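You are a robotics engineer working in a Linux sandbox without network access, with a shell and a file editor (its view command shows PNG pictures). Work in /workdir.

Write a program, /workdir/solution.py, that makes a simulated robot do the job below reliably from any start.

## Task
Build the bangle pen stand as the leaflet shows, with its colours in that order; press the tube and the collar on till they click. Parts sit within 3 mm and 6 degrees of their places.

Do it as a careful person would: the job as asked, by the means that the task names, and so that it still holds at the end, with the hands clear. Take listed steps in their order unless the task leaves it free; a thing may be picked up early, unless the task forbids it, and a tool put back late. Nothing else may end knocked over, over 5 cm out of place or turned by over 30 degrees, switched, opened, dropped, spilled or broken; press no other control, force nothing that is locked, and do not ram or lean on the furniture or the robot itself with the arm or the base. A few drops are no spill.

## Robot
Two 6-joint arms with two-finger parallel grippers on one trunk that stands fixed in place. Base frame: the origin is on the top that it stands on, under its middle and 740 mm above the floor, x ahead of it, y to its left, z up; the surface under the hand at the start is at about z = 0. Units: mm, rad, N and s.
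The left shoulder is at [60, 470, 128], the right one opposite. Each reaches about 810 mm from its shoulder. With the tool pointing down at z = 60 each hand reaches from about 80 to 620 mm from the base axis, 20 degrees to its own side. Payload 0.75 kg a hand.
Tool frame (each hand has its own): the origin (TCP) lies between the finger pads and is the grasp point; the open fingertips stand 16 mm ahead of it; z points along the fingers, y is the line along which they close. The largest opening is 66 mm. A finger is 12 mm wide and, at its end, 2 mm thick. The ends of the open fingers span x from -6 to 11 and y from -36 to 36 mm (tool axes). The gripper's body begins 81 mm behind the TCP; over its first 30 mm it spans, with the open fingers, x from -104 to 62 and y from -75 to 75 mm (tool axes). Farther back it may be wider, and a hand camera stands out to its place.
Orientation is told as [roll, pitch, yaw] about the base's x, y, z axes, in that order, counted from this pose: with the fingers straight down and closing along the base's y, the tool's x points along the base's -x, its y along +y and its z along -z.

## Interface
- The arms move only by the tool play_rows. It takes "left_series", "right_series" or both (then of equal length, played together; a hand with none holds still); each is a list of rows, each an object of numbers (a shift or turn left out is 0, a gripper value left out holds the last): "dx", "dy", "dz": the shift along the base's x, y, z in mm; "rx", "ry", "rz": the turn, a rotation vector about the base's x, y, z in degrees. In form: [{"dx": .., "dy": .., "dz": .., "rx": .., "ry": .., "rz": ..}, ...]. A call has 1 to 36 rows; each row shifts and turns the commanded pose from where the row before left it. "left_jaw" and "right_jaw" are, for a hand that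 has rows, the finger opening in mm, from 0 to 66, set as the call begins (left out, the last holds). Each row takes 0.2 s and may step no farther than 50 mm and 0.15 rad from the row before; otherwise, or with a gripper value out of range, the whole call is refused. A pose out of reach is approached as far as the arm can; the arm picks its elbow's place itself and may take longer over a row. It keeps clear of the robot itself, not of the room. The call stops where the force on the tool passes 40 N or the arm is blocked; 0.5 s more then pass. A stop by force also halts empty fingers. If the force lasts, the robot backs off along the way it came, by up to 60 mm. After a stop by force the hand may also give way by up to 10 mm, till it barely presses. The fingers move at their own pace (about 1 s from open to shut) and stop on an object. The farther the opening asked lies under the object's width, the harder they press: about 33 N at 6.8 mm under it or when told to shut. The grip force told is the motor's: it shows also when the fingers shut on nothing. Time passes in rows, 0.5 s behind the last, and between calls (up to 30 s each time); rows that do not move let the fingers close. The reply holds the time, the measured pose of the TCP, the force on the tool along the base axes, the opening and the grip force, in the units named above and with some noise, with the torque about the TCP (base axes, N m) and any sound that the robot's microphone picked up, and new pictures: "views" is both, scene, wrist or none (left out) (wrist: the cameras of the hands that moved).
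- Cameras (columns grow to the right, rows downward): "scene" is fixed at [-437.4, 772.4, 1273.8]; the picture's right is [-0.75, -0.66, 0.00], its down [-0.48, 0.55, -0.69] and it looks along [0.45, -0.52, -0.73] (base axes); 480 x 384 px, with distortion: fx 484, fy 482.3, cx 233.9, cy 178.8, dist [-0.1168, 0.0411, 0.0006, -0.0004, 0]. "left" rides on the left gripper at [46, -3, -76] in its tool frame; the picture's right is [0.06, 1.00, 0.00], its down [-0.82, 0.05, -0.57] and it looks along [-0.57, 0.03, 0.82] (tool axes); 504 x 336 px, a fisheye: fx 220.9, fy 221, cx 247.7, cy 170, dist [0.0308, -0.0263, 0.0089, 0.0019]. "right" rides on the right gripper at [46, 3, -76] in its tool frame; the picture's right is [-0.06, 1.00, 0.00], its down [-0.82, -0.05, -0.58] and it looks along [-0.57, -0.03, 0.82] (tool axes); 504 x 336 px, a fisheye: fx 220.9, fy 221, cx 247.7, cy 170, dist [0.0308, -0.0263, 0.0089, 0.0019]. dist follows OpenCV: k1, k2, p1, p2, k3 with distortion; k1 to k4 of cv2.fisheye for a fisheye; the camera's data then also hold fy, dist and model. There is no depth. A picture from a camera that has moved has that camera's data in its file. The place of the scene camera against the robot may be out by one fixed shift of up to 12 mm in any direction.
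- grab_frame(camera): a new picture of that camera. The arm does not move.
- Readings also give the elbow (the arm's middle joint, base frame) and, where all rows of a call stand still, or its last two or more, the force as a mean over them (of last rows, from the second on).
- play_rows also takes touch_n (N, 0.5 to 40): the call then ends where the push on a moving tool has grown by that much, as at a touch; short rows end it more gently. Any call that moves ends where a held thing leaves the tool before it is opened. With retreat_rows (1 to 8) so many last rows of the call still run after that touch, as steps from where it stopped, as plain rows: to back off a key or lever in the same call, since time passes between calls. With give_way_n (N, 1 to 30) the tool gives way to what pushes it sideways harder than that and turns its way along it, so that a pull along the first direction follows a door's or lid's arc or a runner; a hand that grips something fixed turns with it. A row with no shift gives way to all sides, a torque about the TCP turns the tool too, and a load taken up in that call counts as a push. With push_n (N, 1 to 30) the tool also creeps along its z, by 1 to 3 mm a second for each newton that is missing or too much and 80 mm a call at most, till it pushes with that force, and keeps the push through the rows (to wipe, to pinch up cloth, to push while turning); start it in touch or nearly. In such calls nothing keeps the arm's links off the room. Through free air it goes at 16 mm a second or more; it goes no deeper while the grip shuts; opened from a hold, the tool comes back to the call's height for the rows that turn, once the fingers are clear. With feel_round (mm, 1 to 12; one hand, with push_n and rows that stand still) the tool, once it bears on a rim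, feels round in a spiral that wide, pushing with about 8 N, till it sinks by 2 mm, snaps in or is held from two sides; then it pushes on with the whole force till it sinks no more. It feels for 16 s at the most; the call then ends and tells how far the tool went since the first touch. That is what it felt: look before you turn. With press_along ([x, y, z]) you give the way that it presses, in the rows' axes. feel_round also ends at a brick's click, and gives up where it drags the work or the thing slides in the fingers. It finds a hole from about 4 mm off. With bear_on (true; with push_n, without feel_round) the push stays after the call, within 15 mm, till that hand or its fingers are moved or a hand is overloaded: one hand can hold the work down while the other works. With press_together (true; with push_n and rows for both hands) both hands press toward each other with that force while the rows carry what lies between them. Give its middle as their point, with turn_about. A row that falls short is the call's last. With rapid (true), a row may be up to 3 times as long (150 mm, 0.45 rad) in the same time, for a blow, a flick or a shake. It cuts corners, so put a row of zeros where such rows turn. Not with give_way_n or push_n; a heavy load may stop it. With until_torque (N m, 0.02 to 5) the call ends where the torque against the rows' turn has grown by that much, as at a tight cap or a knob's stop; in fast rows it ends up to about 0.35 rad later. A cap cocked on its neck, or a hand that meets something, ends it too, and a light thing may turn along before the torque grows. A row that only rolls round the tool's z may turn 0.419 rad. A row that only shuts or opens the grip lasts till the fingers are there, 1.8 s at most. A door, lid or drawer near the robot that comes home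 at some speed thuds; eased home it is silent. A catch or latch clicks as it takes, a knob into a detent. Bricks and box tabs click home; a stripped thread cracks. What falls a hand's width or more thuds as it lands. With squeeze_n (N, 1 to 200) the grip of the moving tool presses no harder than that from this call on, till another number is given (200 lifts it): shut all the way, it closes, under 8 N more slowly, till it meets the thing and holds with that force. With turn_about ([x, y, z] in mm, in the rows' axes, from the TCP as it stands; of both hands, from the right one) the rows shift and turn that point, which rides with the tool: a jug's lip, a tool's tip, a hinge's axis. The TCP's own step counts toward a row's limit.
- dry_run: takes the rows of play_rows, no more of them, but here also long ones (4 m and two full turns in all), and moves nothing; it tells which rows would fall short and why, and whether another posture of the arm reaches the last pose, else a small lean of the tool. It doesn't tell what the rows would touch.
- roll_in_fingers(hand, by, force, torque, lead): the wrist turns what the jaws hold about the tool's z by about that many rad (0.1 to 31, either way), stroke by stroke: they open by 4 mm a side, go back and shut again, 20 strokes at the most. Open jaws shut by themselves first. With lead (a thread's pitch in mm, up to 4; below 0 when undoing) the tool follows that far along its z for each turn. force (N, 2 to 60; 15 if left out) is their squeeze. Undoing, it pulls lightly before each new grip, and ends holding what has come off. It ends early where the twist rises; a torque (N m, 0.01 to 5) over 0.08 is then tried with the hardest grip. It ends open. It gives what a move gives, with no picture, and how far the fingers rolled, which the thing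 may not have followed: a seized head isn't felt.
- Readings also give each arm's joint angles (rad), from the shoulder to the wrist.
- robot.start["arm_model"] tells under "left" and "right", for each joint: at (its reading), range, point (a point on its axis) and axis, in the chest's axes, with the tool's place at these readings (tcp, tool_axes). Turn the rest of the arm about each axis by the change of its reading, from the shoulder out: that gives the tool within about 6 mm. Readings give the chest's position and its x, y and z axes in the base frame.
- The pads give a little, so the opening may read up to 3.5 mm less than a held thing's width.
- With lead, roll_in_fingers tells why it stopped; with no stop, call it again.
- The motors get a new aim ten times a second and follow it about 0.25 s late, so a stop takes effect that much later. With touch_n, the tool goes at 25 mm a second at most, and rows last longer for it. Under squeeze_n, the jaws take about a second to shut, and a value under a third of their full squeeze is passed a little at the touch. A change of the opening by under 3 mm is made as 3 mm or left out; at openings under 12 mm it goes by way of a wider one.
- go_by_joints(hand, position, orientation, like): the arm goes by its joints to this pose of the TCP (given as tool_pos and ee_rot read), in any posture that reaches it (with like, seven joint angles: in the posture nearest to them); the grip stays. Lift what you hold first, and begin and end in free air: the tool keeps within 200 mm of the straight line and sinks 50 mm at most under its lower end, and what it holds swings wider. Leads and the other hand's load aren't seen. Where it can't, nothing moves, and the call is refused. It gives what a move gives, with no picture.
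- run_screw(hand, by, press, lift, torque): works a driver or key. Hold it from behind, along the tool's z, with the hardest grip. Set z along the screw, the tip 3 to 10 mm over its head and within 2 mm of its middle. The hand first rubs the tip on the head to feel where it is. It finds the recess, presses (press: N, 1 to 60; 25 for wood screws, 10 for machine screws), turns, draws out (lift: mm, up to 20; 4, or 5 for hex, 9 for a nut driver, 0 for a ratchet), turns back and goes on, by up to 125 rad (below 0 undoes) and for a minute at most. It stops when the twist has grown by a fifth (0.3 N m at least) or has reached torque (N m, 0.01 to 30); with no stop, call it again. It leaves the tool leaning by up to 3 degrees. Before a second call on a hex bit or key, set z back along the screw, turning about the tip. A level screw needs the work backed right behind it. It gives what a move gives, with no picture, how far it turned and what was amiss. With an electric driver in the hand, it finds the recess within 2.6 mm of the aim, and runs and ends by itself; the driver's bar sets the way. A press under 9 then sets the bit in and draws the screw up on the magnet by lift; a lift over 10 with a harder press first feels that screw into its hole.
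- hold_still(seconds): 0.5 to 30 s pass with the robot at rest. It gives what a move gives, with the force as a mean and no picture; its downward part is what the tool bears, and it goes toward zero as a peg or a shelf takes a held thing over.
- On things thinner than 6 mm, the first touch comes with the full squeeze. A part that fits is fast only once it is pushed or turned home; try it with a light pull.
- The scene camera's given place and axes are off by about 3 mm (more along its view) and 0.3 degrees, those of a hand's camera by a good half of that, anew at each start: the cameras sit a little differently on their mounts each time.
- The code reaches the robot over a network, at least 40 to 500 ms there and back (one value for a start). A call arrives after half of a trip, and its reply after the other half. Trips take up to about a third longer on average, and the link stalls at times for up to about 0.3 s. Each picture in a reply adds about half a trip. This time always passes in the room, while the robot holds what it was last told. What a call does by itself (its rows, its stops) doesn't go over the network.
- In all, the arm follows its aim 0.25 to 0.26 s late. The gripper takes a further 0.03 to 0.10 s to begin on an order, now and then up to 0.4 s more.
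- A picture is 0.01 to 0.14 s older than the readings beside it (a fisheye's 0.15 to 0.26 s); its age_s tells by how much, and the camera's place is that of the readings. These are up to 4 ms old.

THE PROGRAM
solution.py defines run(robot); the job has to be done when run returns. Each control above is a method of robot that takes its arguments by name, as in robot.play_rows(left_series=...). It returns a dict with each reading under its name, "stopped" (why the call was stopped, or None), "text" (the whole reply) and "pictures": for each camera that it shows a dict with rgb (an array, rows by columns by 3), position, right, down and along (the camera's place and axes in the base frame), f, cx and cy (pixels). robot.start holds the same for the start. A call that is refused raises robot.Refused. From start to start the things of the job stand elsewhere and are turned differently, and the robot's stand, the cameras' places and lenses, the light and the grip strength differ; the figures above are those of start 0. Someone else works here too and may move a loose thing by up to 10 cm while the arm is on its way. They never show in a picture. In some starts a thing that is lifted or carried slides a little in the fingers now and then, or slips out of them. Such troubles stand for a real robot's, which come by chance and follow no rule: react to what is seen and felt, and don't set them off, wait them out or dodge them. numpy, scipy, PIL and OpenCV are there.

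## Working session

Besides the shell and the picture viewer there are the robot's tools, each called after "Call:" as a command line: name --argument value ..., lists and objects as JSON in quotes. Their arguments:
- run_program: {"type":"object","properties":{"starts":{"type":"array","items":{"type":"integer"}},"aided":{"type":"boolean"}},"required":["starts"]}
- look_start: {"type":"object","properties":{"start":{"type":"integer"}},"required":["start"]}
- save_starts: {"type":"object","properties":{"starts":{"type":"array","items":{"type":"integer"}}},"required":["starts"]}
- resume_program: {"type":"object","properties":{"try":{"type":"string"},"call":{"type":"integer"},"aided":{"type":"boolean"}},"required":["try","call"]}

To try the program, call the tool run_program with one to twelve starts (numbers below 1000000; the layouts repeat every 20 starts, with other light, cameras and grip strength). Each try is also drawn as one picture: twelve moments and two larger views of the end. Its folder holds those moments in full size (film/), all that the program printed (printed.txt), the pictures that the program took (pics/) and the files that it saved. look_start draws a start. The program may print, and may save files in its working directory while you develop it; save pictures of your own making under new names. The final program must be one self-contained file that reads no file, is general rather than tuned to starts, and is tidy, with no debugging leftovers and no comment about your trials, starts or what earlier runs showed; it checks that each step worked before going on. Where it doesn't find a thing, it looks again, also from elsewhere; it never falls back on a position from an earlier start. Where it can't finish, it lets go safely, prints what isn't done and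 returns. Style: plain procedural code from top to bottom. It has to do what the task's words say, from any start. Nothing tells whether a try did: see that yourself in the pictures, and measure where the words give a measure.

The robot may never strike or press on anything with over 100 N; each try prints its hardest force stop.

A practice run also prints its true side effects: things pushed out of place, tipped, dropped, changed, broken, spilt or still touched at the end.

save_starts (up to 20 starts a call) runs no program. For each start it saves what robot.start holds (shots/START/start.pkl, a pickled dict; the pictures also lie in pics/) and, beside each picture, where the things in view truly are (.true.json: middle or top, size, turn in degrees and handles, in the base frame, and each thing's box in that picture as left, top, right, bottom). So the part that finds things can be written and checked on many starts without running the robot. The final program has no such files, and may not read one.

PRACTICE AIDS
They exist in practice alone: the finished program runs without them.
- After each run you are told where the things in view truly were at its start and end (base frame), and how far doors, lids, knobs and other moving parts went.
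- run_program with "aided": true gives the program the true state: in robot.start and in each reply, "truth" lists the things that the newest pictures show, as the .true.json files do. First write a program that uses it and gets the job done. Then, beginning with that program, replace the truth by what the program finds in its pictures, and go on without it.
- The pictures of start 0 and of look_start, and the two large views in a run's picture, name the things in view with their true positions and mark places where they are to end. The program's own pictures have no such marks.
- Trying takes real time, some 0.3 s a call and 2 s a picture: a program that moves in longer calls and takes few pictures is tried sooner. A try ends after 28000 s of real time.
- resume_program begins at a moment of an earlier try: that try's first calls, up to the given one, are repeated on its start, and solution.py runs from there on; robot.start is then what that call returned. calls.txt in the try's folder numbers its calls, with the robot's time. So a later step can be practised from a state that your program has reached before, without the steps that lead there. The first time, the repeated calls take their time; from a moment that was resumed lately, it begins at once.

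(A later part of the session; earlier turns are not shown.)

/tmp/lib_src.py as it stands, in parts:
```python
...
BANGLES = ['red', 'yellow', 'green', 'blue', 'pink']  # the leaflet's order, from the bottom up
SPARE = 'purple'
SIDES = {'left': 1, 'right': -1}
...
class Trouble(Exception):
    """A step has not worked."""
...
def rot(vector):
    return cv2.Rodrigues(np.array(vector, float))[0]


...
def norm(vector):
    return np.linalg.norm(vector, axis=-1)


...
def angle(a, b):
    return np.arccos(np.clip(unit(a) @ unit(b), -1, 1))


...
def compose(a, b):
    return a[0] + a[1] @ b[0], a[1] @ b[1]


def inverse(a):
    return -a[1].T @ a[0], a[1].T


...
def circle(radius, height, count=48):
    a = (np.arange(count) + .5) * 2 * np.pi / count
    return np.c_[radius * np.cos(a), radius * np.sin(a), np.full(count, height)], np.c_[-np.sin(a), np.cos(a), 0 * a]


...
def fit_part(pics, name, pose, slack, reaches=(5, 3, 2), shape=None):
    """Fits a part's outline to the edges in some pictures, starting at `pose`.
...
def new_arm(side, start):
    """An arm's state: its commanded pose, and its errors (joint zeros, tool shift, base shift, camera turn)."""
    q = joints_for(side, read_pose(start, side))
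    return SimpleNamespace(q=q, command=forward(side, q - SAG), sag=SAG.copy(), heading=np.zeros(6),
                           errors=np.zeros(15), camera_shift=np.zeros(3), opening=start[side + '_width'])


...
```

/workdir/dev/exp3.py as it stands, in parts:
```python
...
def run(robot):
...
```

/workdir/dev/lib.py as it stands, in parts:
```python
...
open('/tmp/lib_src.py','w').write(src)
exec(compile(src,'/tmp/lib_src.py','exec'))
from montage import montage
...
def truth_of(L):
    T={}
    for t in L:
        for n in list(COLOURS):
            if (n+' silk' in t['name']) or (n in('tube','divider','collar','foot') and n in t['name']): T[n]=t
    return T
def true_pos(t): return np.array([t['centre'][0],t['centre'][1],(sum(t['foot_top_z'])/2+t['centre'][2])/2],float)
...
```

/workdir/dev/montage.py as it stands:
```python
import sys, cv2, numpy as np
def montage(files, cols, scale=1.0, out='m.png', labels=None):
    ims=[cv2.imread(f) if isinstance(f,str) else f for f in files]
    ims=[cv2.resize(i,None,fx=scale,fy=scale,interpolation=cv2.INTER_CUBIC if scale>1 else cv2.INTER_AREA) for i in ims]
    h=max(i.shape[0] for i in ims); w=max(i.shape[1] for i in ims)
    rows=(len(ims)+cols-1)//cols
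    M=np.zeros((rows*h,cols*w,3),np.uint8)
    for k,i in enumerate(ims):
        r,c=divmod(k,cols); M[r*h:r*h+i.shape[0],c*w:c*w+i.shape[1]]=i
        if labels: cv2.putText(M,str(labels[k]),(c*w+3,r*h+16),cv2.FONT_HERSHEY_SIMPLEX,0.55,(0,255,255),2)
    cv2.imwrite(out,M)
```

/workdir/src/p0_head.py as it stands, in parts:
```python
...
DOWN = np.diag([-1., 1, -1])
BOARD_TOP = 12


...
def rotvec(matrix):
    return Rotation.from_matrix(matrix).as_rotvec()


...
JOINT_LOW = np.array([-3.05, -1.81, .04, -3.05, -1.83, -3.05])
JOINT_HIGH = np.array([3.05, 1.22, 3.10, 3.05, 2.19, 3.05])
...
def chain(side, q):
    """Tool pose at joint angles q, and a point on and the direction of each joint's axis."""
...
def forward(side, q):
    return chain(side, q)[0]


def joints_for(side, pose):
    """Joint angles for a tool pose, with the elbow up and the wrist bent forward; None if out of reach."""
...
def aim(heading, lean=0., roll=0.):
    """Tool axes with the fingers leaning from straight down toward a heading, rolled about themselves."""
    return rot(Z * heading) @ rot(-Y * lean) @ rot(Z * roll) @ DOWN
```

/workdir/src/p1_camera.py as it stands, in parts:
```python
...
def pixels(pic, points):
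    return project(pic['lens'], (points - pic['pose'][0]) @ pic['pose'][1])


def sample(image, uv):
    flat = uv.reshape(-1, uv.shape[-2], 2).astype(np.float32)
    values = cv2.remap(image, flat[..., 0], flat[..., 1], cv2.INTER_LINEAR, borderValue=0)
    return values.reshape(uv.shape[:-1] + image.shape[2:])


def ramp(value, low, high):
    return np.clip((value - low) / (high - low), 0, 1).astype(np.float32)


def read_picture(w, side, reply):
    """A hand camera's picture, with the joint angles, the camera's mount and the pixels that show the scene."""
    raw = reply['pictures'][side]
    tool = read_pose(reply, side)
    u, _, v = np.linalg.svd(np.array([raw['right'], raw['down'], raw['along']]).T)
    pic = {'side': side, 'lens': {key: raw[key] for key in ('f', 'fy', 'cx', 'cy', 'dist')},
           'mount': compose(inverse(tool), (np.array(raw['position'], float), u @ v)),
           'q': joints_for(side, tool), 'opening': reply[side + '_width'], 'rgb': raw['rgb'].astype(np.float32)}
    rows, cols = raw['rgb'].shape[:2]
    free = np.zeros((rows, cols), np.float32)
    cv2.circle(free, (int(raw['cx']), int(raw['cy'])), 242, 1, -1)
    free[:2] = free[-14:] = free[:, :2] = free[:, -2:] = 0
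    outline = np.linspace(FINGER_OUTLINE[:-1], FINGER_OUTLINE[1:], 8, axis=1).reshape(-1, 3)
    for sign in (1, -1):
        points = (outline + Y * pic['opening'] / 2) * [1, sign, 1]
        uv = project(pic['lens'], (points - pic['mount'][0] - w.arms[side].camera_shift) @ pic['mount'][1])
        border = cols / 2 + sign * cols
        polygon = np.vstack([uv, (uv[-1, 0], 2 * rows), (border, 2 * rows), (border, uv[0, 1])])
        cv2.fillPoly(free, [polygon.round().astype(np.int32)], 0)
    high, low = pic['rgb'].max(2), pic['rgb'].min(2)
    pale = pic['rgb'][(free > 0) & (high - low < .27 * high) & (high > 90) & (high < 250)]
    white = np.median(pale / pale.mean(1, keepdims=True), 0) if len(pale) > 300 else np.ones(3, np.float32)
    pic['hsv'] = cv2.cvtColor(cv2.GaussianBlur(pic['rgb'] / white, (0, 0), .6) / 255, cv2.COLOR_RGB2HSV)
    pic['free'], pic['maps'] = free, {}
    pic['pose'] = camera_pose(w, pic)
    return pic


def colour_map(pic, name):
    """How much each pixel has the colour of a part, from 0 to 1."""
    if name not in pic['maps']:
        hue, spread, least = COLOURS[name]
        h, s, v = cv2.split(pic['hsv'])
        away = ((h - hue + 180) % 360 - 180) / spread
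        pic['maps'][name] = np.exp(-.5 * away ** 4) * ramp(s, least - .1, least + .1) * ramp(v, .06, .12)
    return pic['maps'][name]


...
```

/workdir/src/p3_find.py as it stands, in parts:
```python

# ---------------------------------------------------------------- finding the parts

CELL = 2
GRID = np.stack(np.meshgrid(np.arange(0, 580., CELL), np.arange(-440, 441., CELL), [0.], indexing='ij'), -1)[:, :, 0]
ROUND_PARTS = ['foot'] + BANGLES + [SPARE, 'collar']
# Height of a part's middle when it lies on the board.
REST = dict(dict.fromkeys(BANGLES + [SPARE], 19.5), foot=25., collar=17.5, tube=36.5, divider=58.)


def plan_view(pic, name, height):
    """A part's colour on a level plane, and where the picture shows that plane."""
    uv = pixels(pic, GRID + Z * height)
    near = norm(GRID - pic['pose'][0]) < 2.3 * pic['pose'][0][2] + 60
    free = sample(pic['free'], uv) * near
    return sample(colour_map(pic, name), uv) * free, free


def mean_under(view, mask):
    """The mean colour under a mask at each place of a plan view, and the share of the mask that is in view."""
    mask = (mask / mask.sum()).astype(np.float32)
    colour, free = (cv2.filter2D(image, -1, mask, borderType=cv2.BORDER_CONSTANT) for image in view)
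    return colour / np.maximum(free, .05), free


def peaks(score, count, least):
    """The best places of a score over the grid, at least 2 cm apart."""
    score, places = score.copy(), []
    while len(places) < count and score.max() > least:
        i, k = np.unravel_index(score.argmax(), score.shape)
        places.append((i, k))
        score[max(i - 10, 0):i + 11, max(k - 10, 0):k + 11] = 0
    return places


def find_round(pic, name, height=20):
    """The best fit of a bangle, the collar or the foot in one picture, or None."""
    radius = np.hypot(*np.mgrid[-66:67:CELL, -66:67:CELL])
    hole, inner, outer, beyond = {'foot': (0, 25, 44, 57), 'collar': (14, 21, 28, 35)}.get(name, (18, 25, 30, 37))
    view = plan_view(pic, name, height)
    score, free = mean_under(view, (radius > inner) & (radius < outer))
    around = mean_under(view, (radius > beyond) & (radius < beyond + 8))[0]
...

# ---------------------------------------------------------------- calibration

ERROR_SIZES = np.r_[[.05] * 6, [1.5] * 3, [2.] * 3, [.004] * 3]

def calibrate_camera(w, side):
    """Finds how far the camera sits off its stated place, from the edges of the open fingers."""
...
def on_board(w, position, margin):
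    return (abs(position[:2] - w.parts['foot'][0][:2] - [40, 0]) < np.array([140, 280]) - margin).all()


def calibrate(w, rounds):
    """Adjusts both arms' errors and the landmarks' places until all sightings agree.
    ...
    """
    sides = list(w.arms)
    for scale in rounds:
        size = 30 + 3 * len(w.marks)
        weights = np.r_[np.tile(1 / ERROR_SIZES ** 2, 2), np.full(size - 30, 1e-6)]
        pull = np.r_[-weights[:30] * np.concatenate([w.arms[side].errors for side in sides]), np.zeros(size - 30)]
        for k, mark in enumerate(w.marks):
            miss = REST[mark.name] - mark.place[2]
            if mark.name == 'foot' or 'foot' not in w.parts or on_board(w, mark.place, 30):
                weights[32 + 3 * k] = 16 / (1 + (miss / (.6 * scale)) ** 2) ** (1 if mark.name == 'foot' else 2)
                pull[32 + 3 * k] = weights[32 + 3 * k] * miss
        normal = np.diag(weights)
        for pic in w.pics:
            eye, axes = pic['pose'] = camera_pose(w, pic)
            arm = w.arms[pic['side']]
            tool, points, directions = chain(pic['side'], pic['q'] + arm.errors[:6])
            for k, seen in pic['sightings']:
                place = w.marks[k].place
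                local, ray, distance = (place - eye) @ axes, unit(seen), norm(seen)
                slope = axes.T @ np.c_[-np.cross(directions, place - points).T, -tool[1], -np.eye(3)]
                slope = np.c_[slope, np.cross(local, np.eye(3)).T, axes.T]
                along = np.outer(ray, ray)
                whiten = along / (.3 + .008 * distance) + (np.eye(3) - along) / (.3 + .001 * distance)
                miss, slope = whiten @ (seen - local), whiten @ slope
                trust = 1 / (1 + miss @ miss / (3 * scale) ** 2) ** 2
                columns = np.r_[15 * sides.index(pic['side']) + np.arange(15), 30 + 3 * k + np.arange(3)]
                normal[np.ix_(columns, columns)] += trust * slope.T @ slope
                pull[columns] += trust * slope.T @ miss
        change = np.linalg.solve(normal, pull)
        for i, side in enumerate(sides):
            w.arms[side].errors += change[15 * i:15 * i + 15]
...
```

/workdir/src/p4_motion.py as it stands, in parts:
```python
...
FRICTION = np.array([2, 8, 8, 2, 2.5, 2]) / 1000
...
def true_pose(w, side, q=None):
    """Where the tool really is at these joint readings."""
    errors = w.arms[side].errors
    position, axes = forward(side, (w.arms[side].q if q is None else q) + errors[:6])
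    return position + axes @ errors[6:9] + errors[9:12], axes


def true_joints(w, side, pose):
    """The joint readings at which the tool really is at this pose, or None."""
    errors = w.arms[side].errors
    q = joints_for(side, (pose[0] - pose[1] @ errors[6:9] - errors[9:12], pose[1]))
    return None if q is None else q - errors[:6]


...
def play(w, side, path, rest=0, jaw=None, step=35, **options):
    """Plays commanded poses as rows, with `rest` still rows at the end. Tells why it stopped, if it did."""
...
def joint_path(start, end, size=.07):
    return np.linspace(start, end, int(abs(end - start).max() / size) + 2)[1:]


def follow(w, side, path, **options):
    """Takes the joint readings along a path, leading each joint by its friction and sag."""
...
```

View /workdir/m.png

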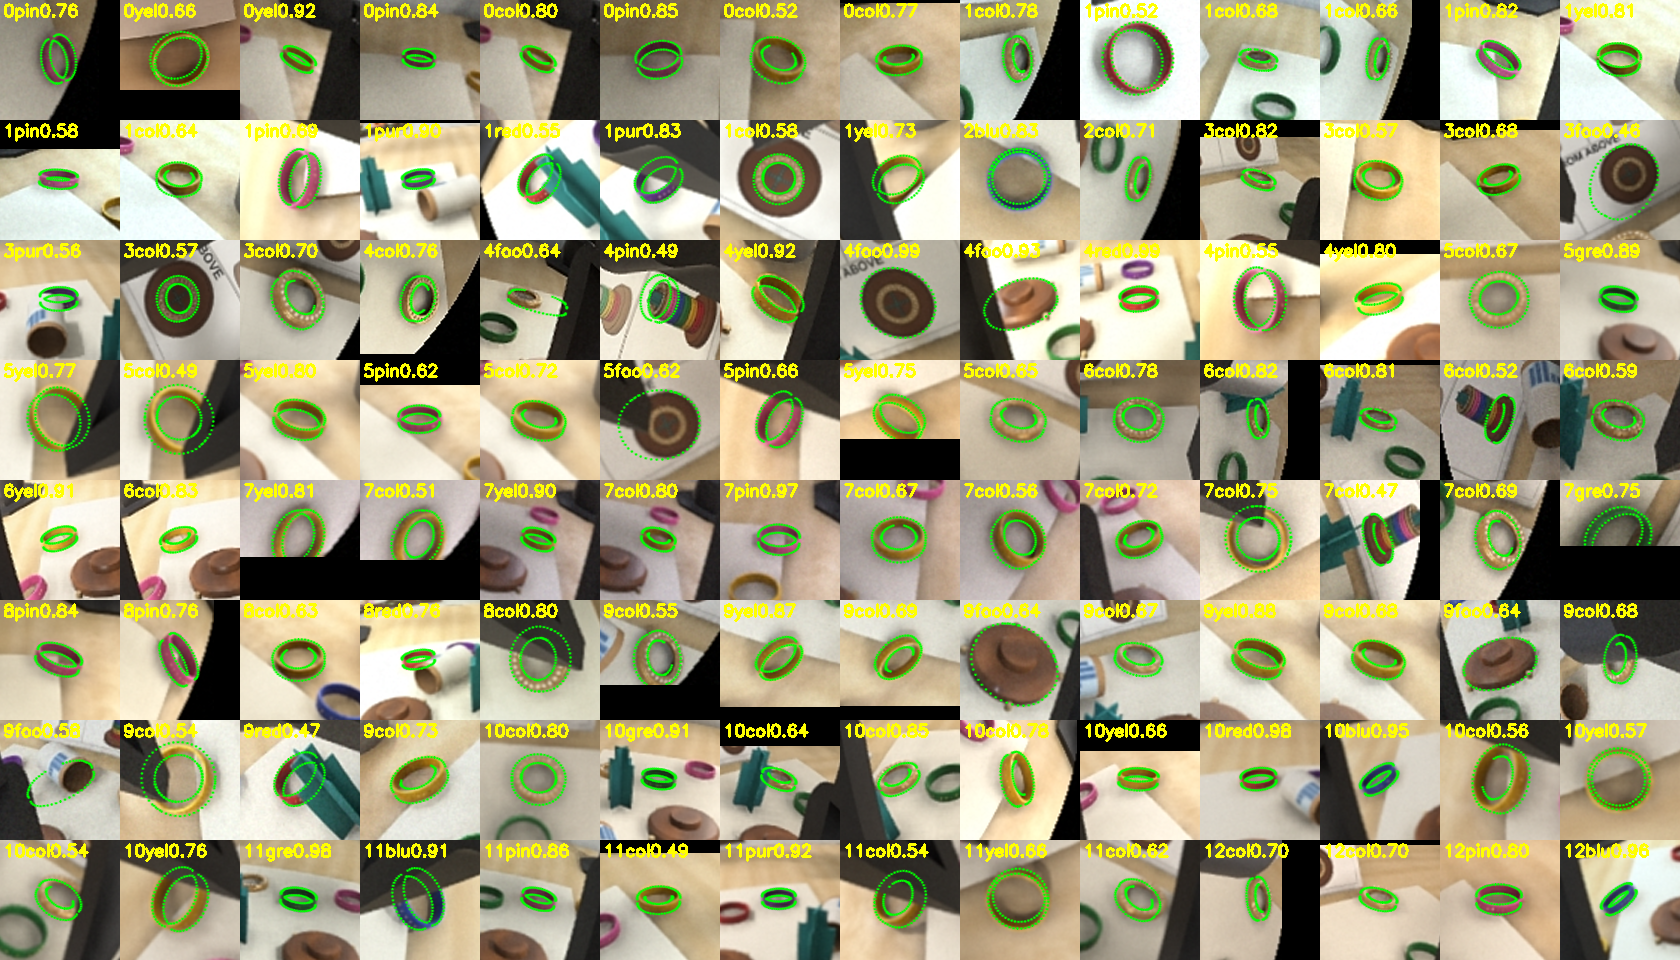

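```bash
cd /workdir/src && python - <<'E'
import re
s=open('p1_camera.py').read()
old=s[s.index("    pic['hsv'] ="):s.index("    pic['free'], pic['maps']")]
s=s.replace(old,"""    hue, saturation, value = cv2.split(cv2.cvtColor(cv2.GaussianBlur(pic['rgb'] / white, (0, 0), .6), cv2.COLOR_RGB2HSV))
    pic['hue'], pic['saturation'] = (hue / 2).round().astype(np.uint8), saturation * ramp(value, 15, 30)
""")
old=s[s.index("        h, s, v = cv2.split(pic['hsv'])"):s.index("    return pic['maps'][name]")]
s=s.replace(old,"""        away = ((2 * np.arange(256, dtype=np.float32) - hue + 180) % 360 - 180) / spread
        likeness = np.exp(-.5 * np.minimum(away ** 4, 30))
        pic['maps'][name] = cv2.LUT(pic['hue'], likeness) * ramp(pic['saturation'], least - .1, least + .1)
""")
open('p1_camera.py','w').write(s)
s=open('p3_find.py').read()
a=s.index('# ---------------------------------------------------------------- finding');b=s.index('# ---------------------------------------------------------------- calibration')
s=s[:a]+'''# ---------------------------------------------------------------- finding the parts

CELL = 2.5
GRID = np.stack(np.meshgrid(np.arange(-20, 600., CELL), np.arange(-440, 441., CELL), [0.], indexing='ij'), -1)[:, :, 0]
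ROUND_PARTS = ['foot'] + BANGLES + [SPARE, 'collar']
# Height of a part's middle when it lies on the board.
REST = dict(dict.fromkeys(BANGLES + [SPARE], 19.5), foot=25., collar=17.5, tube=36.5, divider=58.)


def in_view(pic, point):
    return sample(pic['free'], pixels(pic, point + 15 * np.r_[np.eye(3), -np.eye(3)][None])).mean() > .6


def plan_view(pics, name, height):
    """A part's colour on a level plane, as a mean over the pictures, and where they show that plane."""
    colour = count = 0
    for pic in pics:
        key = (height, *pic['pose'][0])
        if pic.get('plan', [None])[0] != key:
            uv = pixels(pic, GRID + Z * height).astype(np.float32)
            near = norm(GRID - pic['pose'][0]) < 1.8 * pic['pose'][0][2] + 60
            pic['plan'] = key, uv, sample(pic['free'], uv) * near
        _, uv, free = pic['plan']
        colour, count = colour + sample(colour_map(pic, name), uv) * free, count + free
    return colour / np.maximum(count, 1), np.minimum(count, 1)


def window(size):
    """Coordinates of the cells of a square mask that reaches `size` from its middle."""
    cells = int(size / CELL)
    return np.mgrid[-cells:cells + 1, -cells:cells + 1] * CELL


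def mean_under(view, mask):
    """The mean colour under a mask at each place of a plan view, and the share of the mask that is in view."""
    mask = (mask / mask.sum()).astype(np.float32)
    colour, free = (cv2.filter2D(image, -1, mask, borderType=cv2.BORDER_CONSTANT) for image in view)
    return colour / np.maximum(free, .05), free


def peaks(score, count, least):
    """The best cells of a score over the grid, at least 2 cm apart."""
    score, cells = score.copy(), []
    while len(cells) < count and score.max() > least:
        i, k = np.unravel_index(score.argmax(), score.shape)
        cells.append((i, k))
        score[max(i - 8, 0):i + 9, max(k - 8, 0):k + 9] = 0
        least = max(least, .5 * score.max())
    return cells


def best_fit(pics, name, guesses, slack, least=.45):
    """Fits each guess to the nearest pictures that show it, and gives the best fit or None."""
    fits = []
    for guess in guesses:
        shown = sorted((pic for pic in pics if in_view(pic, guess[0])), key=lambda pic: norm(pic['pose'][0] - guess[0]))
        fit = fit_part(shown[:4], name, guess, slack, (7, 4, 2))
        if fit.view > .45 and fit.match > least:
            fits.append(fit)
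    return max(fits, key=lambda fit: fit.match, default=None)


def round_places(pics, name, count, height=18):
    """Where the pictures show a ring (or, for the foot, a disc) of a part's colour."""
    hole, inner, outer, beyond = {'foot': (0, 25, 44, 57), 'collar': (13, 20, 28, 36)}.get(name, (17, 24, 31, 38))
    radius = np.hypot(*window(beyond + 8))
    view = plan_view(pics, name, height)
    if (view[0] > .3).sum() < 30:
        return []
    score, free = mean_under(view, (radius > inner) & (radius < outer))
    around = mean_under(view, (radius < hole) * 4. + (radius > beyond) * (radius < beyond + 8))[0]
    return [GRID[cell] + Z * height for cell in peaks((score - around) * (free > .5), count, .12)]


def find_round(w, pics, name):
    """A bangle, the collar or the foot, lying flat or tilted where no other round part is."""
    taken = [pose[0] for other, pose in w.parts.items() if other != name and other in ('foot', 'yellow', 'collar')]
    places = [place for place in round_places(pics, name, 5)
              if name not in ('yellow', 'collar') or all(norm(place - other) > 30 for other in taken)]
    fit = best_fit(pics, name, [(place, np.eye(3)) for place in places[:3]], [10, 10, 10, .1, .1, .01], .3)
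    return fit and refit_round(pics, name, fit.pose[0])


def refit_round(pics, name, place):
    """The best fit near a place. A part is taken to lie flat unless a tilt fits clearly better."""
    flat = best_fit(pics, name, [(place, np.eye(3))], [6, 6, 6, .005, .005, .005])
    if name == 'foot' or (flat and flat.match > .85):
        return flat
    guesses = [(place, rot(.28 * axis)) for axis in (X, -X, Y, -Y, 0 * Z)]
    tilted = best_fit(pics, name, guesses, [6, 6, 6, .2, .2, .01])
    if tilted and (not flat or (tilted.match > flat.match + .04 and angle(tilted.pose[1][:, 2], Z) > .07)):
        return tilted
    return flat


def lying(heading):
    """Axes of a part that lies with its top toward a heading."""
    return rot(Z * heading) @ rot(Y * np.pi / 2)


def find_tube(pics):
    """The lying tube: a brown band at the end of a pale barrel."""
    view = plan_view(pics, 'tube', 58)
    x, y = window(72)
    headings, scores = np.radians(np.arange(0, 360, 12)), []
    for heading in headings:
        along, across = x * np.cos(heading) + y * np.sin(heading), abs(y * np.cos(heading) - x * np.sin(heading))
        band, free = mean_under(view, (abs(along) < 4) & (across < 13))
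        barrel = [mean_under(view, (along > low) & (along < high) & (across < 15))[0] for low, high in ((-18, -7), (-68, -18))]
        scores.append((band - np.maximum(*barrel)) * (free > .7))
    scores, guesses = np.array(scores), []
    for cell in peaks(scores.max(0), 8, .2):
        axes = lying(headings[scores[:, cell[0], cell[1]].argmax()])
        guesses.append((GRID[cell] + Z * REST['tube'] - 37.5 * axes[:, 2], axes))
    fit = best_fit(pics, 'tube', guesses, [10, 10, 2, .03, .03, .2], .3)
    return fit and refit_tube(pics, fit.pose)


def refit_tube(pics, pose):
    """The best fit near a pose, trying the band at either end."""
    guesses = [(pose[0] + pose[1] @ [0, aside, back], rot(Z * turn) @ pose[1])
               for aside in (0, -6, 6) for back, turn in ((0, 0), (-8, np.pi))]
    return best_fit(pics, 'tube', guesses, [6, 6, 2, .03, .03, .15])


def find_divider(pics):
    """The standing divider: its colour at several heights over one place."""
    disc = np.hypot(*window(6)) < 6
    score = np.mean([mean_under(plan_view(pics, 'divider', height), disc)[0] for height in (20, 55, 95)], 0)
    guesses = [(GRID[cell] + Z * REST['divider'], rot(Z * yaw))
               for cell in peaks(score, 2, .5) for yaw in np.radians([0, 22, 45, 67])]
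    return best_fit(pics, 'divider', guesses, [10, 10, 2, .02, .02, .3])


def find(w, pics, name):
    """Seeks a part anywhere in some pictures, and notes where it is."""
    fit = find_tube(pics) if name == 'tube' else find_divider(pics) if name == 'divider' else find_round(w, pics, name)
    if fit:
        note_part(w, name, fit.pose)
    return fit


def note_part(w, name, pose):
    """Notes a part's pose. A round part that has been moved becomes a new landmark."""
    w.parts[name] = pose
    if name in ROUND_PARTS and (name not in w.mark_of or norm(w.marks[w.mark_of[name]].place - pose[0]) > 6):
        w.mark_of[name] = len(w.marks)
        w.marks.append(SimpleNamespace(name=name, place=pose[0]))


'''+s[b:]
s=s.replace("ERROR_SIZES = np.r_[[.05] * 6, [1.5] * 3, [2.] * 3, [.004] * 3]","ERROR_SIZES = np.array([.017, .009, .007, .05, .035, .05, 1.5, 1.5, 1.5, 7, 4, 2, .003, .003, .003])")
s=s.replace("along / (.3 + .008 * distance)","along / (.5 + distance ** 2 / 15000)")
s+='''    for name, k in w.mark_of.items():
        w.parts[name] = w.marks[k].place, w.parts[name][1]


def add_sightings(w, pic):
    """Measures the landmarks that a picture shows at their places, and gives their names."""
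    pic['sightings'] = []
    for name, k in w.mark_of.items():
        pose = w.parts[name]
        distance = norm(pose[0] - pic['pose'][0])
        if distance < 450 and in_view(pic, pose[0]):
            fit = fit_part([pic], name, pose, [4, 4, 4, .005, .005, .005], (6, 3, 2), w.stand if name == 'foot' else None)
            if fit.view > .55 and fit.match > .55 and norm(fit.pose[0] - pose[0]) < 4 + distance / 40:
                pic['sightings'].append((k, compose(inverse(pic['pose']), fit.pose)[0]))
    return [w.marks[k].name for k, _ in pic['sightings']]


def first_calibration(w):
    """Calibrates from pictures whose places are still centimetres off, each taken by itself."""
    for name in ('foot', 'red', 'green', 'blue', 'pink', SPARE):
        fits = [(pic, best_fit([pic], name, [(place, np.eye(3)) for place in round_places([pic], name, 2)],
                               [25, 25, 25, .1, .1, .01], .55)) for pic in w.pics]
        fits = [(pic, fit.pose) for pic, fit in fits if fit and abs(fit.pose[0][2]) < 70]
        if fits:
            places = np.array([pose[0] for _, pose in fits])
            near = norm(places[:, None] - places) < 50
            note_part(w, name, (np.median(places[near[near.sum(1).argmax()]], 0), np.eye(3)))
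            for pic, pose in fits:
                pic['sightings'].append((w.mark_of[name], compose(inverse(pic['pose']), pose)[0]))
    if 'foot' not in w.parts:
        raise Trouble('the foot is not to be seen')
    calibrate(w, [30, 30, 15, 8, 4, 2])
    w.marks, w.mark_of, w.parts = [], {}, {}
    for name in ROUND_PARTS:
        find(w, w.pics, name)
    for _ in range(2):
        for pic in w.pics:
            add_sightings(w, pic)
        calibrate(w, [3, 1.5, 1, 1])
'''
s=s.replace("if mark.name == 'foot' or 'foot' not in w.parts or on_board(w, mark.place, 30):","if mark.name == 'foot' or on_board(w, mark.place, 5):")
open('p3_find.py','w').write(s)
s=open('p1_camera.py').read()
s=s.replace("pic['free'], pic['maps'] = free, {}","pic['free'], pic['maps'], pic['sightings'] = free, {}, []")
open('p1_camera.py','w').write(s)
E
cd ../dev; cat > s1.py <<'E'
from lib import *
def survey_world(run):
    L=pickle.load(open(run+'/log.pkl','rb'));st=L[0][1]
    w=SimpleNamespace(arms={s:new_arm(s,st) for s in SIDES},pics=[],marks=[],parts={},mark_of={},stand=None)
    T=truth_of(st['truth'])
    w.pics=[read_picture(w,s,st) for s in SIDES]+[read_picture(w,h,r) for h,r in L[1:]]
    for s in SIDES: calibrate_camera(w,s)
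    w.pics=[read_picture(w,s,st) for s in SIDES]+[read_picture(w,h,r) for h,r in L[1:]]
    return w,T
def one(run):
    cv2.setNumThreads(1)
    t0=time.time();w,T=survey_world(run)
    first_calibration(w);t1=time.time()-t0
    F={n:find(w,w.pics,n) for n in('tube','divider')}
    ns=[n for n in w.parts if n in ROUND_PARTS and T[n]['tilt']==0]
    A=np.array([w.parts[n][0][:2] for n in ns]);B=np.array([true_pos(T[n])[:2] for n in ns]);a,b=A-A.mean(0),B-B.mean(0)
    th=np.arctan2((a[:,0]*b[:,1]-a[:,1]*b[:,0]).sum(),(a*b).sum());Q=rot(Z*th)
    s=f'{run[-3:]} t{t1:.0f}+{time.time()-t0-t1:.0f} yaw{np.degrees(th):.1f} off{(A.mean(0)-B.mean(0)).round()} '
    for n in ROUND_PARTS+['tube','divider']:
        if n not in w.parts: s+=' NO '+n;continue
        e=Q@(w.parts[n][0]-np.r_[A.mean(0),0])+np.r_[B.mean(0),0]-true_pos(T[n]);tl=np.degrees(angle(w.parts[n][1][:,2],Z))
        s+=f' {n[:3]} {norm(e[:2]):.1f},{e[2]:.1f}'+(f'({tl:.0f}/{T[n]["tilt"]})' if n in ROUND_PARTS and tl+T[n]['tilt']>1 else '')
    s+=' n%d '%sum(len(p['sightings']) for p in w.pics)+' '.join('%.2f'%f.match for f in F.values() if f)
    for p in w.pics: p['maps']={};p.pop('plan',0)
    pickle.dump((w,T),open('/tmp/w_'+run[-3:]+'.pkl','wb'))
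    return s
if __name__=='__main__':
    from multiprocessing import Pool
    for s in Pool(2).imap(one,sorted(glob.glob('../runs/00[67]*'))[int(sys.argv[1]):int(sys.argv[2])]): print(s)
E
OMP_NUM_THREADS=1 python s1.py 0 13
```

```text
100 t9+3 yaw-0.1 off[1. 3.]  foo 0.3,-0.0 red 0.4,-0.2 yel 0.9,-1.2(13/12) gre 0.5,-0.2 blu 0.8,-0.2(13/13) pin 0.3,-0.3 pur 0.4,-0.2 col 0.4,-0.3 tub 0.5,0.8 div 0.3,0.4 n58 0.84 0.80
101 t9+3 yaw0.2 off[-4. -3.]  foo 0.3,-0.0 red 0.1,-0.3 yel 0.1,-3.1 gre 0.1,-0.3 blu 0.6,-0.4(19/19) pin 0.5,-1.9(17/17) pur 0.1,-0.2 col 0.2,-0.2 tub 0.2,0.6 div 0.6,0.7 n40 0.91 0.78
102 t9+3 yaw0.0 off[-2.  0.]  foo 0.2,0.0 red 0.1,-0.3 yel 0.3,-2.1 gre 0.2,-0.3 blu 0.5,-0.3(15/15) pin 0.4,-0.7(17/16) pur 0.3,-0.2 col 0.2,-0.2 tub 0.4,1.4 div 0.5,0.6 n53 0.81 0.84
103 t9+3 yaw-0.1 off[8. 2.]  foo 0.3,-0.0 red 0.3,-0.2 yel 0.3,-1.4 gre 0.7,-0.2 blu 0.3,-0.2 pin 0.3,0.3(14/12) pur 0.4,-0.3 col 0.7,-0.3 tub 0.3,-0.6 div 0.6,-0.0 n57 0.82 0.85
104 t8+3 yaw0.2 off[-0. -2.]  foo 0.1,-0.0 red 0.3,-0.2 yel 0.4,-1.4(18/17) gre 0.5,-0.4 blu 0.5,-0.3 pin 0.3,-0.0(16/18) pur 0.6,-0.2 col 0.6,-0.2 tub 1.3,1.9 div 1.0,0.5 n47 0.83 0.77
105 t8+3 yaw-0.3 off[4. 3.]  foo 0.2,-0.0 red 0.1,-0.3 yel 0.3,-2.2(14/14) gre 0.0,-0.3 blu 0.1,-1.0 pin 0.9,-1.9(13/12) pur 0.3,-0.2 col 0.2,0.9 tub 0.5,1.1 div 0.3,0.9 n52 0.81 0.70
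106 t12+3 yaw0.6 off[10. -2.]  foo 0.4,-0.1 red 0.2,-0.1 yel 0.5,-2.7 gre 0.2,-0.3 blu 0.3,-2.0(13/12) pin 0.5,-1.3(21/19) pur 0.4,-0.2 col 0.5,-0.2 tub 0.6,0.8 div 0.6,0.7 n59 0.80 0.92
107 t11+3 yaw-0.3 off[1. 3.]  foo 0.3,0.0 red 0.3,-0.2 yel 0.3,-0.4 gre 0.3,-0.2 blu 0.4,-0.3 pin 0.3,-0.2 pur 0.3,-0.2 col 0.7,-0.2(6/0) tub 0.2,-0.0 div 0.7,0.2 n51 0.86 0.82
108 t10+4 yaw-0.5 off[0. 4.]  foo 0.1,-0.1 red 0.8,-0.2 yel 0.7,-1.8 gre 0.3,-0.3 blu 0.9,-0.1(15/15) pin 0.8,-0.5(17/16) pur 0.5,-0.3 col 0.6,-0.0 tub 0.4,-0.7 div 0.9,-0.6 n56 0.78 0.80
109 t9+3 yaw0.5 off[-6. -5.]  foo 0.3,0.0 red 0.4,-0.2 yel 0.4,-1.1(17/17) gre 0.3,-0.3 blu 1.0,2.2(21/21) pin 0.9,-0.5(22/22) pur 0.4,-0.2 col 0.4,-0.3 tub 0.2,-0.4 div 0.1,0.6 n50 0.80 0.77
110 t8+3 yaw0.2 off[-5. -2.]  foo 0.2,-0.1 red 0.4,-0.2 yel 0.5,-1.2(23/22) gre 0.2,-0.3 blu 1.2,0.2(16/16) pin 0.1,-0.3 pur 0.2,-0.2 col 0.2,-0.3(4/0) tub 0.2,-0.3 div 0.2,0.2 n52 0.85 0.75
111 t9+3 yaw0.1 off[3. 0.]  foo 0.3,0.0 red 0.0,-0.3 yel 0.5,-2.1(11/12) gre 0.1,-0.2 blu 0.1,-1.0(22/21) pin 0.3,-0.4 pur 0.2,-0.2 col 0.5,-0.1 tub 0.3,0.6 div 0.8,0.8 n53 0.83 0.66
112 t7+3 yaw0.2 off[ 6. -0.]  foo 0.2,-0.0 red 0.6,-0.2 yel 0.2,-1.6 gre 0.7,-0.3 blu 0.6,-0.0(22/22) pin 0.8,0.2(17/17) pur 0.4,-0.3 col 0.4,-0.2 tub 0.4,0.2 div 0.3,0.7 n56 0.89 0.76
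```

```bash
cd /workdir/src && cat >> p4_motion.py <<'E'


def straight(w, side, pose, **options):
    """Moves the tool in a straight line to a true pose."""
    position, axes = true_pose(w, side)
    turn = rotvec(pose[1] @ axes.T)
    shares = np.linspace(0, 1, int(max(norm(pose[0] - position) / 12, norm(turn) / .08)) + 2)[1:]
    path = [true_joints(w, side, (position + t * (pose[0] - position), rot(t * turn) @ axes)) for t in shares]
    if any(q is None for q in path):
        raise Trouble('a place is out of reach')
    return follow(w, side, path, **options)


def nudge(w, side, shift, turn=(0, 0, 0), point=(0, 0, 16), **options):
    """Shifts a point that rides with the tool by a few mm, mostly with the wrist, whose joints stick least."""
    arm = w.arms[side]
    (position, axes), points, directions = chain(side, arm.q + arm.errors[:6])
    slope = np.vstack([np.cross(directions, position + axes @ point - points).T, directions.T])
    weights = 1 / np.array([.15, .15, .4, .008, .008, .01])
    ease = np.array([.004, .005, .005, .03, .03, .03])
    for _ in range(2):
        scaled = slope * weights[:, None] * ease
        change = ease * np.linalg.solve(scaled.T @ scaled + np.eye(6), scaled.T @ (weights * np.r_[shift, turn]))
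        ease = ease * (abs(change) > .0011)
    moves = ease > 0
    lead = (np.sign(change) - arm.heading) * FRICTION * .8
    arm.heading = np.where(moves, np.sign(change), arm.heading)
    command = joints_for(side, arm.command)
    if command is None:
        raise Trouble('a place is out of reach')
    return play(w, side, [forward(side, command + (change + lead) * moves)], **options)


def settle(w, side, pose, across=.7, up=1.5, point=(0, 0, 16), tries=7):
    """Nudges the tool until a point that rides with it is where `pose` would put it."""
    for attempt in range(tries + 1):
        position, axes = true_pose(w, side)
        miss, turn = pose[0] + pose[1] @ point - position - axes @ point, rotvec(pose[1] @ axes.T)
        if norm(miss[:2]) < across and abs(miss[2]) < up and norm(turn) < .025:
            return True
        if attempt == tries or nudge(w, side, miss, turn, point):
            return False


def set_jaw(w, side, opening, **options):
    """Opens or shuts the fingers with the arm at rest, and gives the opening that they come to."""
    play(w, side, [], rest=2 + int(abs(w.arms[side].opening - opening) / 14), jaw=opening, **options)
    return w.arms[side].opening


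def look(w, side):
    play(w, side, [], rest=1, views='wrist')
    w.pics.append(read_picture(w, side, w.reply))
    return w.pics[-1]


def raised(pose, height):
    return pose[0] + Z * height, pose[1]
E
cat > p5_plan.py <<'E'


# ---------------------------------------------------------------- room for the arms

# Radius and half height.
SIZES = dict(dict.fromkeys(BANGLES + [SPARE], (29.5, 7.5)), foot=(53, 13), collar=(29.5, 5.5), tube=(24.5, 42),
             divider=(21.5, 46))
LEAFLET_LEAN = np.radians(27)


def hand_points(opening):
    """Points on the outside of the fingers, the gripper's body, its camera and the wrist (tool frame)."""
    points = [(x, sign * (opening / 2 + y), 16 - back) for back in (0, 6, 13, 22, 35, 52, 74) for sign in (1, -1)
              for x in (-6 - .35 * back, 0, min(8 + .27 * back, 25)) for y in (.1 * back, 2.2 + .42 * back)]
    points += itertools.product((-45, -12, 22), (-75, -45, -15, 15, 45, 75), (-81, -111))
    points += itertools.product((-104, -75), (-22, 0, 22), (-81, -111))
    points += itertools.product((40, 62), (-24, 0, 24), (-66, -90, -115))
    points += [(50 * np.cos(a), 50 * np.sin(a), z) for a in np.arange(8) * np.pi / 4 for z in (-150, -190, -230)]
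    return np.array(points, float)


HAND_POINTS = {opening: hand_points(opening) for opening in (66, 40)}


def body_points(pose, opening=66):
    return HAND_POINTS[opening] @ pose[1].T + pose[0]


def part_points(name, pose):
    radius, half = SIZES[name]
    return np.vstack([circle(radius, height, 8)[0] for height in (-half, 0, half)]) @ pose[1].T + pose[0]


def gap_to(points, name, pose):
    local = (points - pose[0]) @ pose[1]
    out, up = np.hypot(local[:, 0], local[:, 1]) - SIZES[name][0], abs(local[:, 2]) - SIZES[name][1]
    return (np.hypot(np.maximum(out, 0), np.maximum(up, 0)) + np.minimum(np.maximum(out, up), 0)).min()


def ground(w, points):
    """Height of the board or the table under some points."""
    return BOARD_TOP * (abs(points[..., :2] - w.parts['foot'][0][:2] - [40, 0]) < [143, 283]).all(-1)


def clearance(w, points, but=()):
    """The least gap from some points to the parts, the robot's mast and the leaflet, which leans behind the board."""
    behind = w.parts['foot'][0][0] + 195 - points[:, 0]
    gaps = [(behind * np.cos(LEAFLET_LEAN) + points[:, 2] * np.sin(LEAFLET_LEAN)).min(), norm(points[:, :2]).min() - 58]
    return min(gaps + [gap_to(points, name, pose) for name, pose in w.parts.items() if name not in but])


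def strain(side, q):
    """How awkward a posture is: 0 is easy, and infinite where a joint, the wrist's lock or the elbow's room forbids it."""
    if q is None:
        return np.inf
    margins = np.r_[q - JOINT_LOW, JOINT_HIGH - q, q[2] - .3, q[4] - .2]
    elbow_out = 470 - (300 * np.sin(q[1]) + 59.5 * np.cos(q[1]) - 59.5) * np.sin(q[0])
    if margins.min() < .07 or elbow_out > 550:
        return np.inf
    return 60 * (np.maximum(.45 - margins, 0) ** 2).sum() + .5 * abs(q[5]) + abs(q[3])


def strain_at(w, side, *poses):
    return max(strain(side, true_joints(w, side, pose)) for pose in poses)


def other(side):
    return 'left' if side == 'right' else 'right'


def path_is_clear(w, side, path):
    """Whether the hand, with what it holds, keeps off everything along a joint path."""
    held = w.held.get(side)
    for q in path[1::2]:
        pose = true_pose(w, side, q)
        points = body_points(pose)
        if held:
            points = np.vstack([points, part_points(held.name, compose(pose, held.pose))])
        if clearance(w, points) < 14 or points[:, 2].min() < 35 or strain(side, q) == np.inf:
            return False
    return True


def travel(w, side, pose, **options):
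    """Goes to a true pose by the joints: directly if the way is clear, else rising and sinking in straight lines."""
    start, end = true_pose(w, side), true_joints(w, side, pose)
    if end is None:
        raise Trouble('a place is out of reach')
    path = joint_path(w.arms[side].q, end)
    for height in (120, 160, 200, 250, None):
        if path_is_clear(w, side, path) or height is None:
            break
        ends = [[true_joints(w, side, raised(p, up)) for up in np.linspace(0, max(height - p[0][2], 0), 5)] for p in (start, pose)]
        rise, sink = ([q for q in column if strain(side, q) < np.inf] for column in ends)
        corners = [w.arms[side].q] + rise[1:] + ([home_joints(side)] if height > 200 else []) + sink[:0:-1] + [end]
        path = np.vstack([joint_path(a, b) for a, b in zip(corners, corners[1:]) if abs(a - b).max() > 1e-6])
    return follow(w, side, path, **options)


def home_joints(side):
    return joints_for(side, (np.array([300, 360 * SIDES[side], 230.]), aim(-.4 * SIDES[side])))


def park(w, side):
    if abs(w.arms[side].q - home_joints(side)).max() > .1:
        travel(w, side, true_pose(w, side, home_joints(side)))


# ---------------------------------------------------------------- choice of grips

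def end_grip(depth, lean):
    """The tool's pose in a part's frame, over its top end, with the fingertips' middle at height `depth` on its axis."""
    axes = aim(0, lean)
    return Z * depth - 15 * axes[:, 2], axes


def spun(pose, turn):
    """A pose turned about its own z."""
    return pose[0], pose[1] @ rot(Z * turn)


def over_foot(w, height, turn=0.):
    return np.r_[w.parts['foot'][0][:2], height], rot(Z * turn)


def plan_placing(w, side, name, grip, turns=np.radians(np.arange(0, 360, 10))):
    """The cost of putting a part in its place with this grip, and the part's best turn about the stand's axis."""
    options = []
    for turn in turns:
        low, high = (compose(over_foot(w, height, turn), grip) for height in (SEAT[name], ENTRY[name] + 25))
        cost = strain_at(w, side, low, high)
        if cost < np.inf:
            gap = clearance(w, body_points(low), w.built + [name])
            options.append((cost + 3 * max(15 - gap, 0) + 100 * (gap < 3), turn))
    return min(options, default=(np.inf, 0.))


def grasp_cost(w, side, name, pose):
    """The cost of taking a part with the tool at `pose`, coming from above."""
    cost = strain_at(w, side, pose, raised(pose, HOVER))
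    if cost == np.inf:
        return cost
    points = body_points(pose, 40 if name == 'divider' else 66)
    gap = min(clearance(w, points + Z * up, [name]) for up in (0, HOVER / 2, HOVER))
    low = (points[:, 2] - ground(w, points))
    return cost + 2 * max(14 - gap, 0) + 100 * (gap < 2) + 100 * (low.min() < .5 or low[36:].min() < 8)


def plan_top_grasp(w, name):
    """The arm, the grip and the turn about the part's axis for taking an upright part and putting it in its place."""
    turns = np.radians(np.arange(0, 360, 90) if name == 'divider' else np.arange(0, 360, 10))
    options = []
    for side, lean in itertools.product(SIDES, np.radians([0, 7, 14, 21])):
        grip = end_grip(GRIP_DEPTH[name], lean)
        placing = plan_placing(w, side, name, grip, turns)[0]
        if placing < np.inf:
            options += [(placing + 25 * lean + grasp_cost(w, side, name, compose(spun(w.parts[name], turn), grip)), side,
                         compose(spun(ORIGIN, turn), grip)) for turn in turns]
    return cheapest(options, name)


def cheapest(options, name):
    best = min(options, key=lambda option: option[0], default=[np.inf])
    if best[0] >= 100:
        raise Trouble(f'there is no room to take the {name}')
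    return best[1:]


def plan_side_grasp(w, name):
    """The arm and the grip for taking a lying part across its lower half, so that the other hand can take its top."""
    position, axes = w.parts[name]
    heading = np.arctan2(axes[1, 2], axes[0, 2])
    options = []
    for side in SIDES:
        placing = min(plan_placing(w, other(side), name, end_grip(GRIP_DEPTH[name], lean))[0] + 25 * lean
                      for lean in np.radians([0, 7, 14, 21]))
        for along, lean, roll, cant in itertools.product((-14, -24, -6), np.radians([0, 15, 30, -15]), (0, np.pi),
                                                         np.radians([0, 15, -15, 30, -30])):
            tool = rot(axes[:, 2] * cant) @ aim(heading, lean, roll)
            pose = position + along * axes[:, 2] - 7 * tool[:, 2], tool
            cost = placing + grasp_cost(w, side, name, pose) + abs(along + 14) / 4 + 5 * abs(lean) + 10 * abs(cant) + 5 * (lean < 0)
            options.append((cost, side, compose(inverse(w.parts[name]), pose)))
    return cheapest(options, name)


def plan_handover(w, giver):
    """Where the held part is offered top first, and the other hand's grip on it."""
    held, taker = w.held[giver], other(giver)
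    name, turns = held.name, np.radians(np.arange(0, 360, 15))
    lean = min(np.radians([0, 7, 14, 21]), key=lambda a: plan_placing(w, taker, name, end_grip(GRIP_DEPTH[name], a))[0] + 25 * a)
    grips = [compose(spun(ORIGIN, turn), end_grip(GRIP_DEPTH[name], lean)) for turn in turns]
    pair_gaps = [norm(body_points(grip)[:, None] - body_points(inverse(held.pose))).min() for grip in grips]
    options = []
    for x, z, heading, rise in itertools.product((220, 280, 340), (130, 170), np.radians([60, 90, 120]), np.radians([15, 35, 55])):
        part = np.array([x, 0., z]), rot(Z * heading * SIDES[taker]) @ rot(Y * (np.pi / 2 - rise))
        giving, turn = min((strain_at(w, giver, compose(spun(part, turn), inverse(held.pose))), turn) for turn in turns)
        if giving == np.inf:
            continue
        part = spun(part, turn)
        backed = part[0] + HOVER * part[1][:, 2], part[1]
        taking, k = min((strain_at(w, taker, compose(part, grip), compose(backed, grip)) + 2 * max(22 - pair_gaps[k], 0), k)
                        for k, grip in enumerate(grips))
        points = np.vstack([body_points(compose(part, inverse(held.pose))), body_points(compose(part, grips[k])),
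                            body_points(compose(backed, grips[k])), part_points(name, part)])
        gap = min(clearance(w, points), points[:, 2].min() - BOARD_TOP)
        options.append((giving + taking + z / 40 + 2 * max(30 - gap, 0) + 100 * (gap < 12), part, grips[k]))
    return cheapest(options, name)
E
python - <<'E'
s=open('p0_head.py').read()
s=s.replace("BOARD_TOP = 12\n","""ORIGIN = np.zeros(3), np.eye(3)
BOARD_TOP = 12
HOVER = 50

# Heights of a part's middle: in its place, and where it first meets the stand on the way down.
SEAT = {'tube': 69.3, **{name: 34.8 + 15 * k for k, name in enumerate(BANGLES)}, 'divider': 84., 'collar': 110.}
ENTRY = {'tube': 80., **dict.fromkeys(BANGLES, 118.8), 'divider': 157.3, 'collar': 135.5}
# How far above a part's middle the fingertips hold it.
GRIP_DEPTH = {'tube': 22, **dict.fromkeys(BANGLES, -2), 'divider': 34, 'collar': -1}
""")
open('p0_head.py','w').write(s)
E
cd ../dev; cat > s6.py <<'E'
from lib import *
for s in range(100,113):
    w,T=pickle.load(open(f'/tmp/w_{s}.pkl','rb'));w.held={};w.built=['foot']
    import builtins
    costs=[]
    def cheapest(options,name):
        best=min(options,key=lambda o:o[0]);costs.append(best[0]);return best[1:]
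    t0=time.time()
    side,grip=plan_side_grasp(w,'tube');P=compose(w.parts['tube'],grip)
    out=f'{s} tube {side[0]} {costs[-1]:.0f} lean{np.degrees(angle(P[1][:,2],-Z)):.0f} t{time.time()-t0:.1f}'
    w.held[side]=SimpleNamespace(name='tube',pose=inverse(grip));del w.parts['tube']
    t0=time.time();part,g=plan_handover(w,side)
    out+=f' | ho {costs[-1]:.0f} {part[0]} {part[1][:,2].round(1)} t{time.time()-t0:.1f} |'
    if s<102: print(true_joints(w,side,compose(part,grip)),true_joints(w,other(side),compose(part,g)))
    w.parts['tube']=over_foot(w,SEAT['tube']);w.built.append('tube');t0=time.time()
    for n in BANGLES+['divider','collar']:
        side,grip=plan_top_grasp(w,n);out+=f' {n[:3]} {side[0]} {costs[-1]:.0f}/{np.degrees(angle(grip[1][:,2],-Z)):.0f}'
        w.parts[n]=over_foot(w,SEAT[n]);w.built.append(n)
    print(out,'%.1f'%(time.time()-t0))
E
python s6.py
```

```text
Traceback (most recent call last):
  File "/workdir/dev/s6.py", line 10, in <module>
    out=f'{s} tube {side[0]} {costs[-1]:.0f} lean{np.degrees(angle(P[1][:,2],-Z)):.0f} t{time.time()-t0:.1f}'
                              ~~~~~^^^^
IndexError: list index out of range
```

```bash
cd /workdir/dev; sed -i 's/^exec(compile/exec(compile/' lib.py; sed -i 's/    import builtins/    import lib/; s/    t0=time.time()$/    lib.cheapest=cheapest;t0=time.time()/' s6.py; python s6.py
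```

```text
[1.02 0.28 1.68 0.06 0.61 0.01] [ 0.72  0.42  1.53  0.99  1.09 -0.28]
100 tube l 6 lean0 t0.2 | ho 5 [340.   0. 130.] [ 0.4 -0.7  0.6] t0.4 | red l 0/0 yel r 4/7 gre r 4/7 blu l 0/0 pin r 3/7 div l 4/7 col r 5/7 1.2
[ 1.17  0.27  1.59  0.23  0.99 -0.02] [ 0.78  0.37  1.92  1.54  1.19 -0.38]
101 tube l 1 lean0 t0.3 | ho 5 [220.   0. 130.] [ 0.5 -0.8  0.3] t0.4 | red l 0/0 yel r 13/0 gre r 0/0 blu l 2/0 pin r 0/0 div l 1/0 col r 0/0 1.5
102 tube l 7 lean0 t0.2 | ho 7 [280.   0. 130.] [ 0.4 -0.7  0.6] t0.4 | red l 0/0 yel l 1/0 gre r 4/7 blu l 0/0 pin r 5/7 div l 7/14 col r 5/7 1.7
103 tube l 0 lean0 t0.3 | ho 4 [340.   0. 130.] [ 0.4 -0.7  0.6] t0.7 | red l 6/14 yel r 0/0 gre r 0/0 blu r 3/7 pin r 0/0 div r 7/14 col r 1/0 1.9
104 tube l 1 lean0 t0.4 | ho 6 [280.   0. 170.] [ 0.4 -0.7  0.6] t0.6 | red l 0/0 yel l 151/21 gre r 1/0 blu l 0/0 pin r 11/21 div r 4/7 col r 0/0 1.3
105 tube r 5 lean15 t0.2 | ho 5 [340.   0. 130.] [0.4 0.7 0.6] t0.4 | red l 0/0 yel l 28/21 gre r 0/0 blu l 0/0 pin r 0/0 div l 4/7 col r 0/0 1.5
106 tube l 4 lean15 t0.1 | ho 5 [220.   0. 130.] [ 0.5 -0.8  0.3] t0.5 | red l 0/0 yel l 0/0 gre r 3/7 blu r 4/7 pin l 1/0 div r 10/21 col r 5/7 2.0
107 tube l 3 lean15 t0.3 | ho 5 [340.   0. 130.] [-0.3 -0.5  0.8] t0.5 | red l 6/14 yel r 0/0 gre r 4/0 blu r 0/0 pin r 0/0 div r 1/0 col r 1/0 1.0
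108 tube l 3 lean15 t0.2 | ho 6 [340.   0. 170.] [-0.3 -0.5  0.8] t0.5 | red l 0/0 yel l 1/0 gre r 1/0 blu r 31/21 pin r 4/7 div l 0/0 col r 3/7 1.6
109 tube l 1 lean0 t0.3 | ho 5 [340.   0. 130.] [ 0.4 -0.7  0.6] t0.5 | red l 1/0 yel r 147/21 gre r 1/0 blu l inf/0 pin r 5/7 div l 0/0 col r 3/7 1.4
110 tube l 0 lean0 t0.2 | ho 5 [340.   0. 130.] [-0.3 -0.5  0.8] t0.5 | red l 6/14 yel r 4/7 gre r 0/0 blu r 1/0 pin r 0/0 div r 0/0 col r 0/0 1.2
111 tube l 4 lean15 t0.2 | ho 5 [280.   0. 130.] [-0.3 -0.5  0.8] t0.4 | red l 0/0 yel r 0/0 gre r 0/0 blu l 1/0 pin r 0/0 div r 4/7 col r 0/0 1.7
112 tube l 18 lean15 t0.3 | ho 6 [340.   0. 130.] [-0.3 -0.5  0.8] t0.7 | red l 0/0 yel l 0/0 gre r 3/7 blu l 1/0 pin r 4/7 div l 1/0 col r 4/7 2.0
```

```bash
cd /workdir/dev; cat > s7.py <<'E'
from lib import *
import json
ims=[]
for s in (1,4,9,13,15,18):
    d=pickle.load(open(f'../shots/{s}/start.pkl','rb'));c=d['pictures']['scene']
    R=np.array([c['right'],c['down'],c['along']]);K=np.array([[c['f'],0,c['cx']],[0,c['fy'],c['cy']],[0,0,1]])
    im=cv2.resize(np.ascontiguousarray(c['rgb'][:,:,::-1]),None,fx=3,fy=3,interpolation=cv2.INTER_CUBIC)
    def px(P): return cv2.projectPoints((P-c['position'])@R.T,np.zeros(3),np.zeros(3),K,np.array(c['dist'],float))[0][:,0]*3+1
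    for z in (0,50,100,200,300):
        for u in px(circle(45,z,24)[0]): cv2.circle(im,tuple(u.astype(int)),1,(0,255,0),-1)
    u=px(np.array([[0,0,170.]]))[0].astype(int)+300
    ims.append(np.pad(im,((300,300),(300,300),(0,0)))[u[1]-230:u[1]+230,u[0]-150:u[0]+150])
montage(ims,6,1,'../m.png')
E
python s7.py
```

```text
(no output)
```

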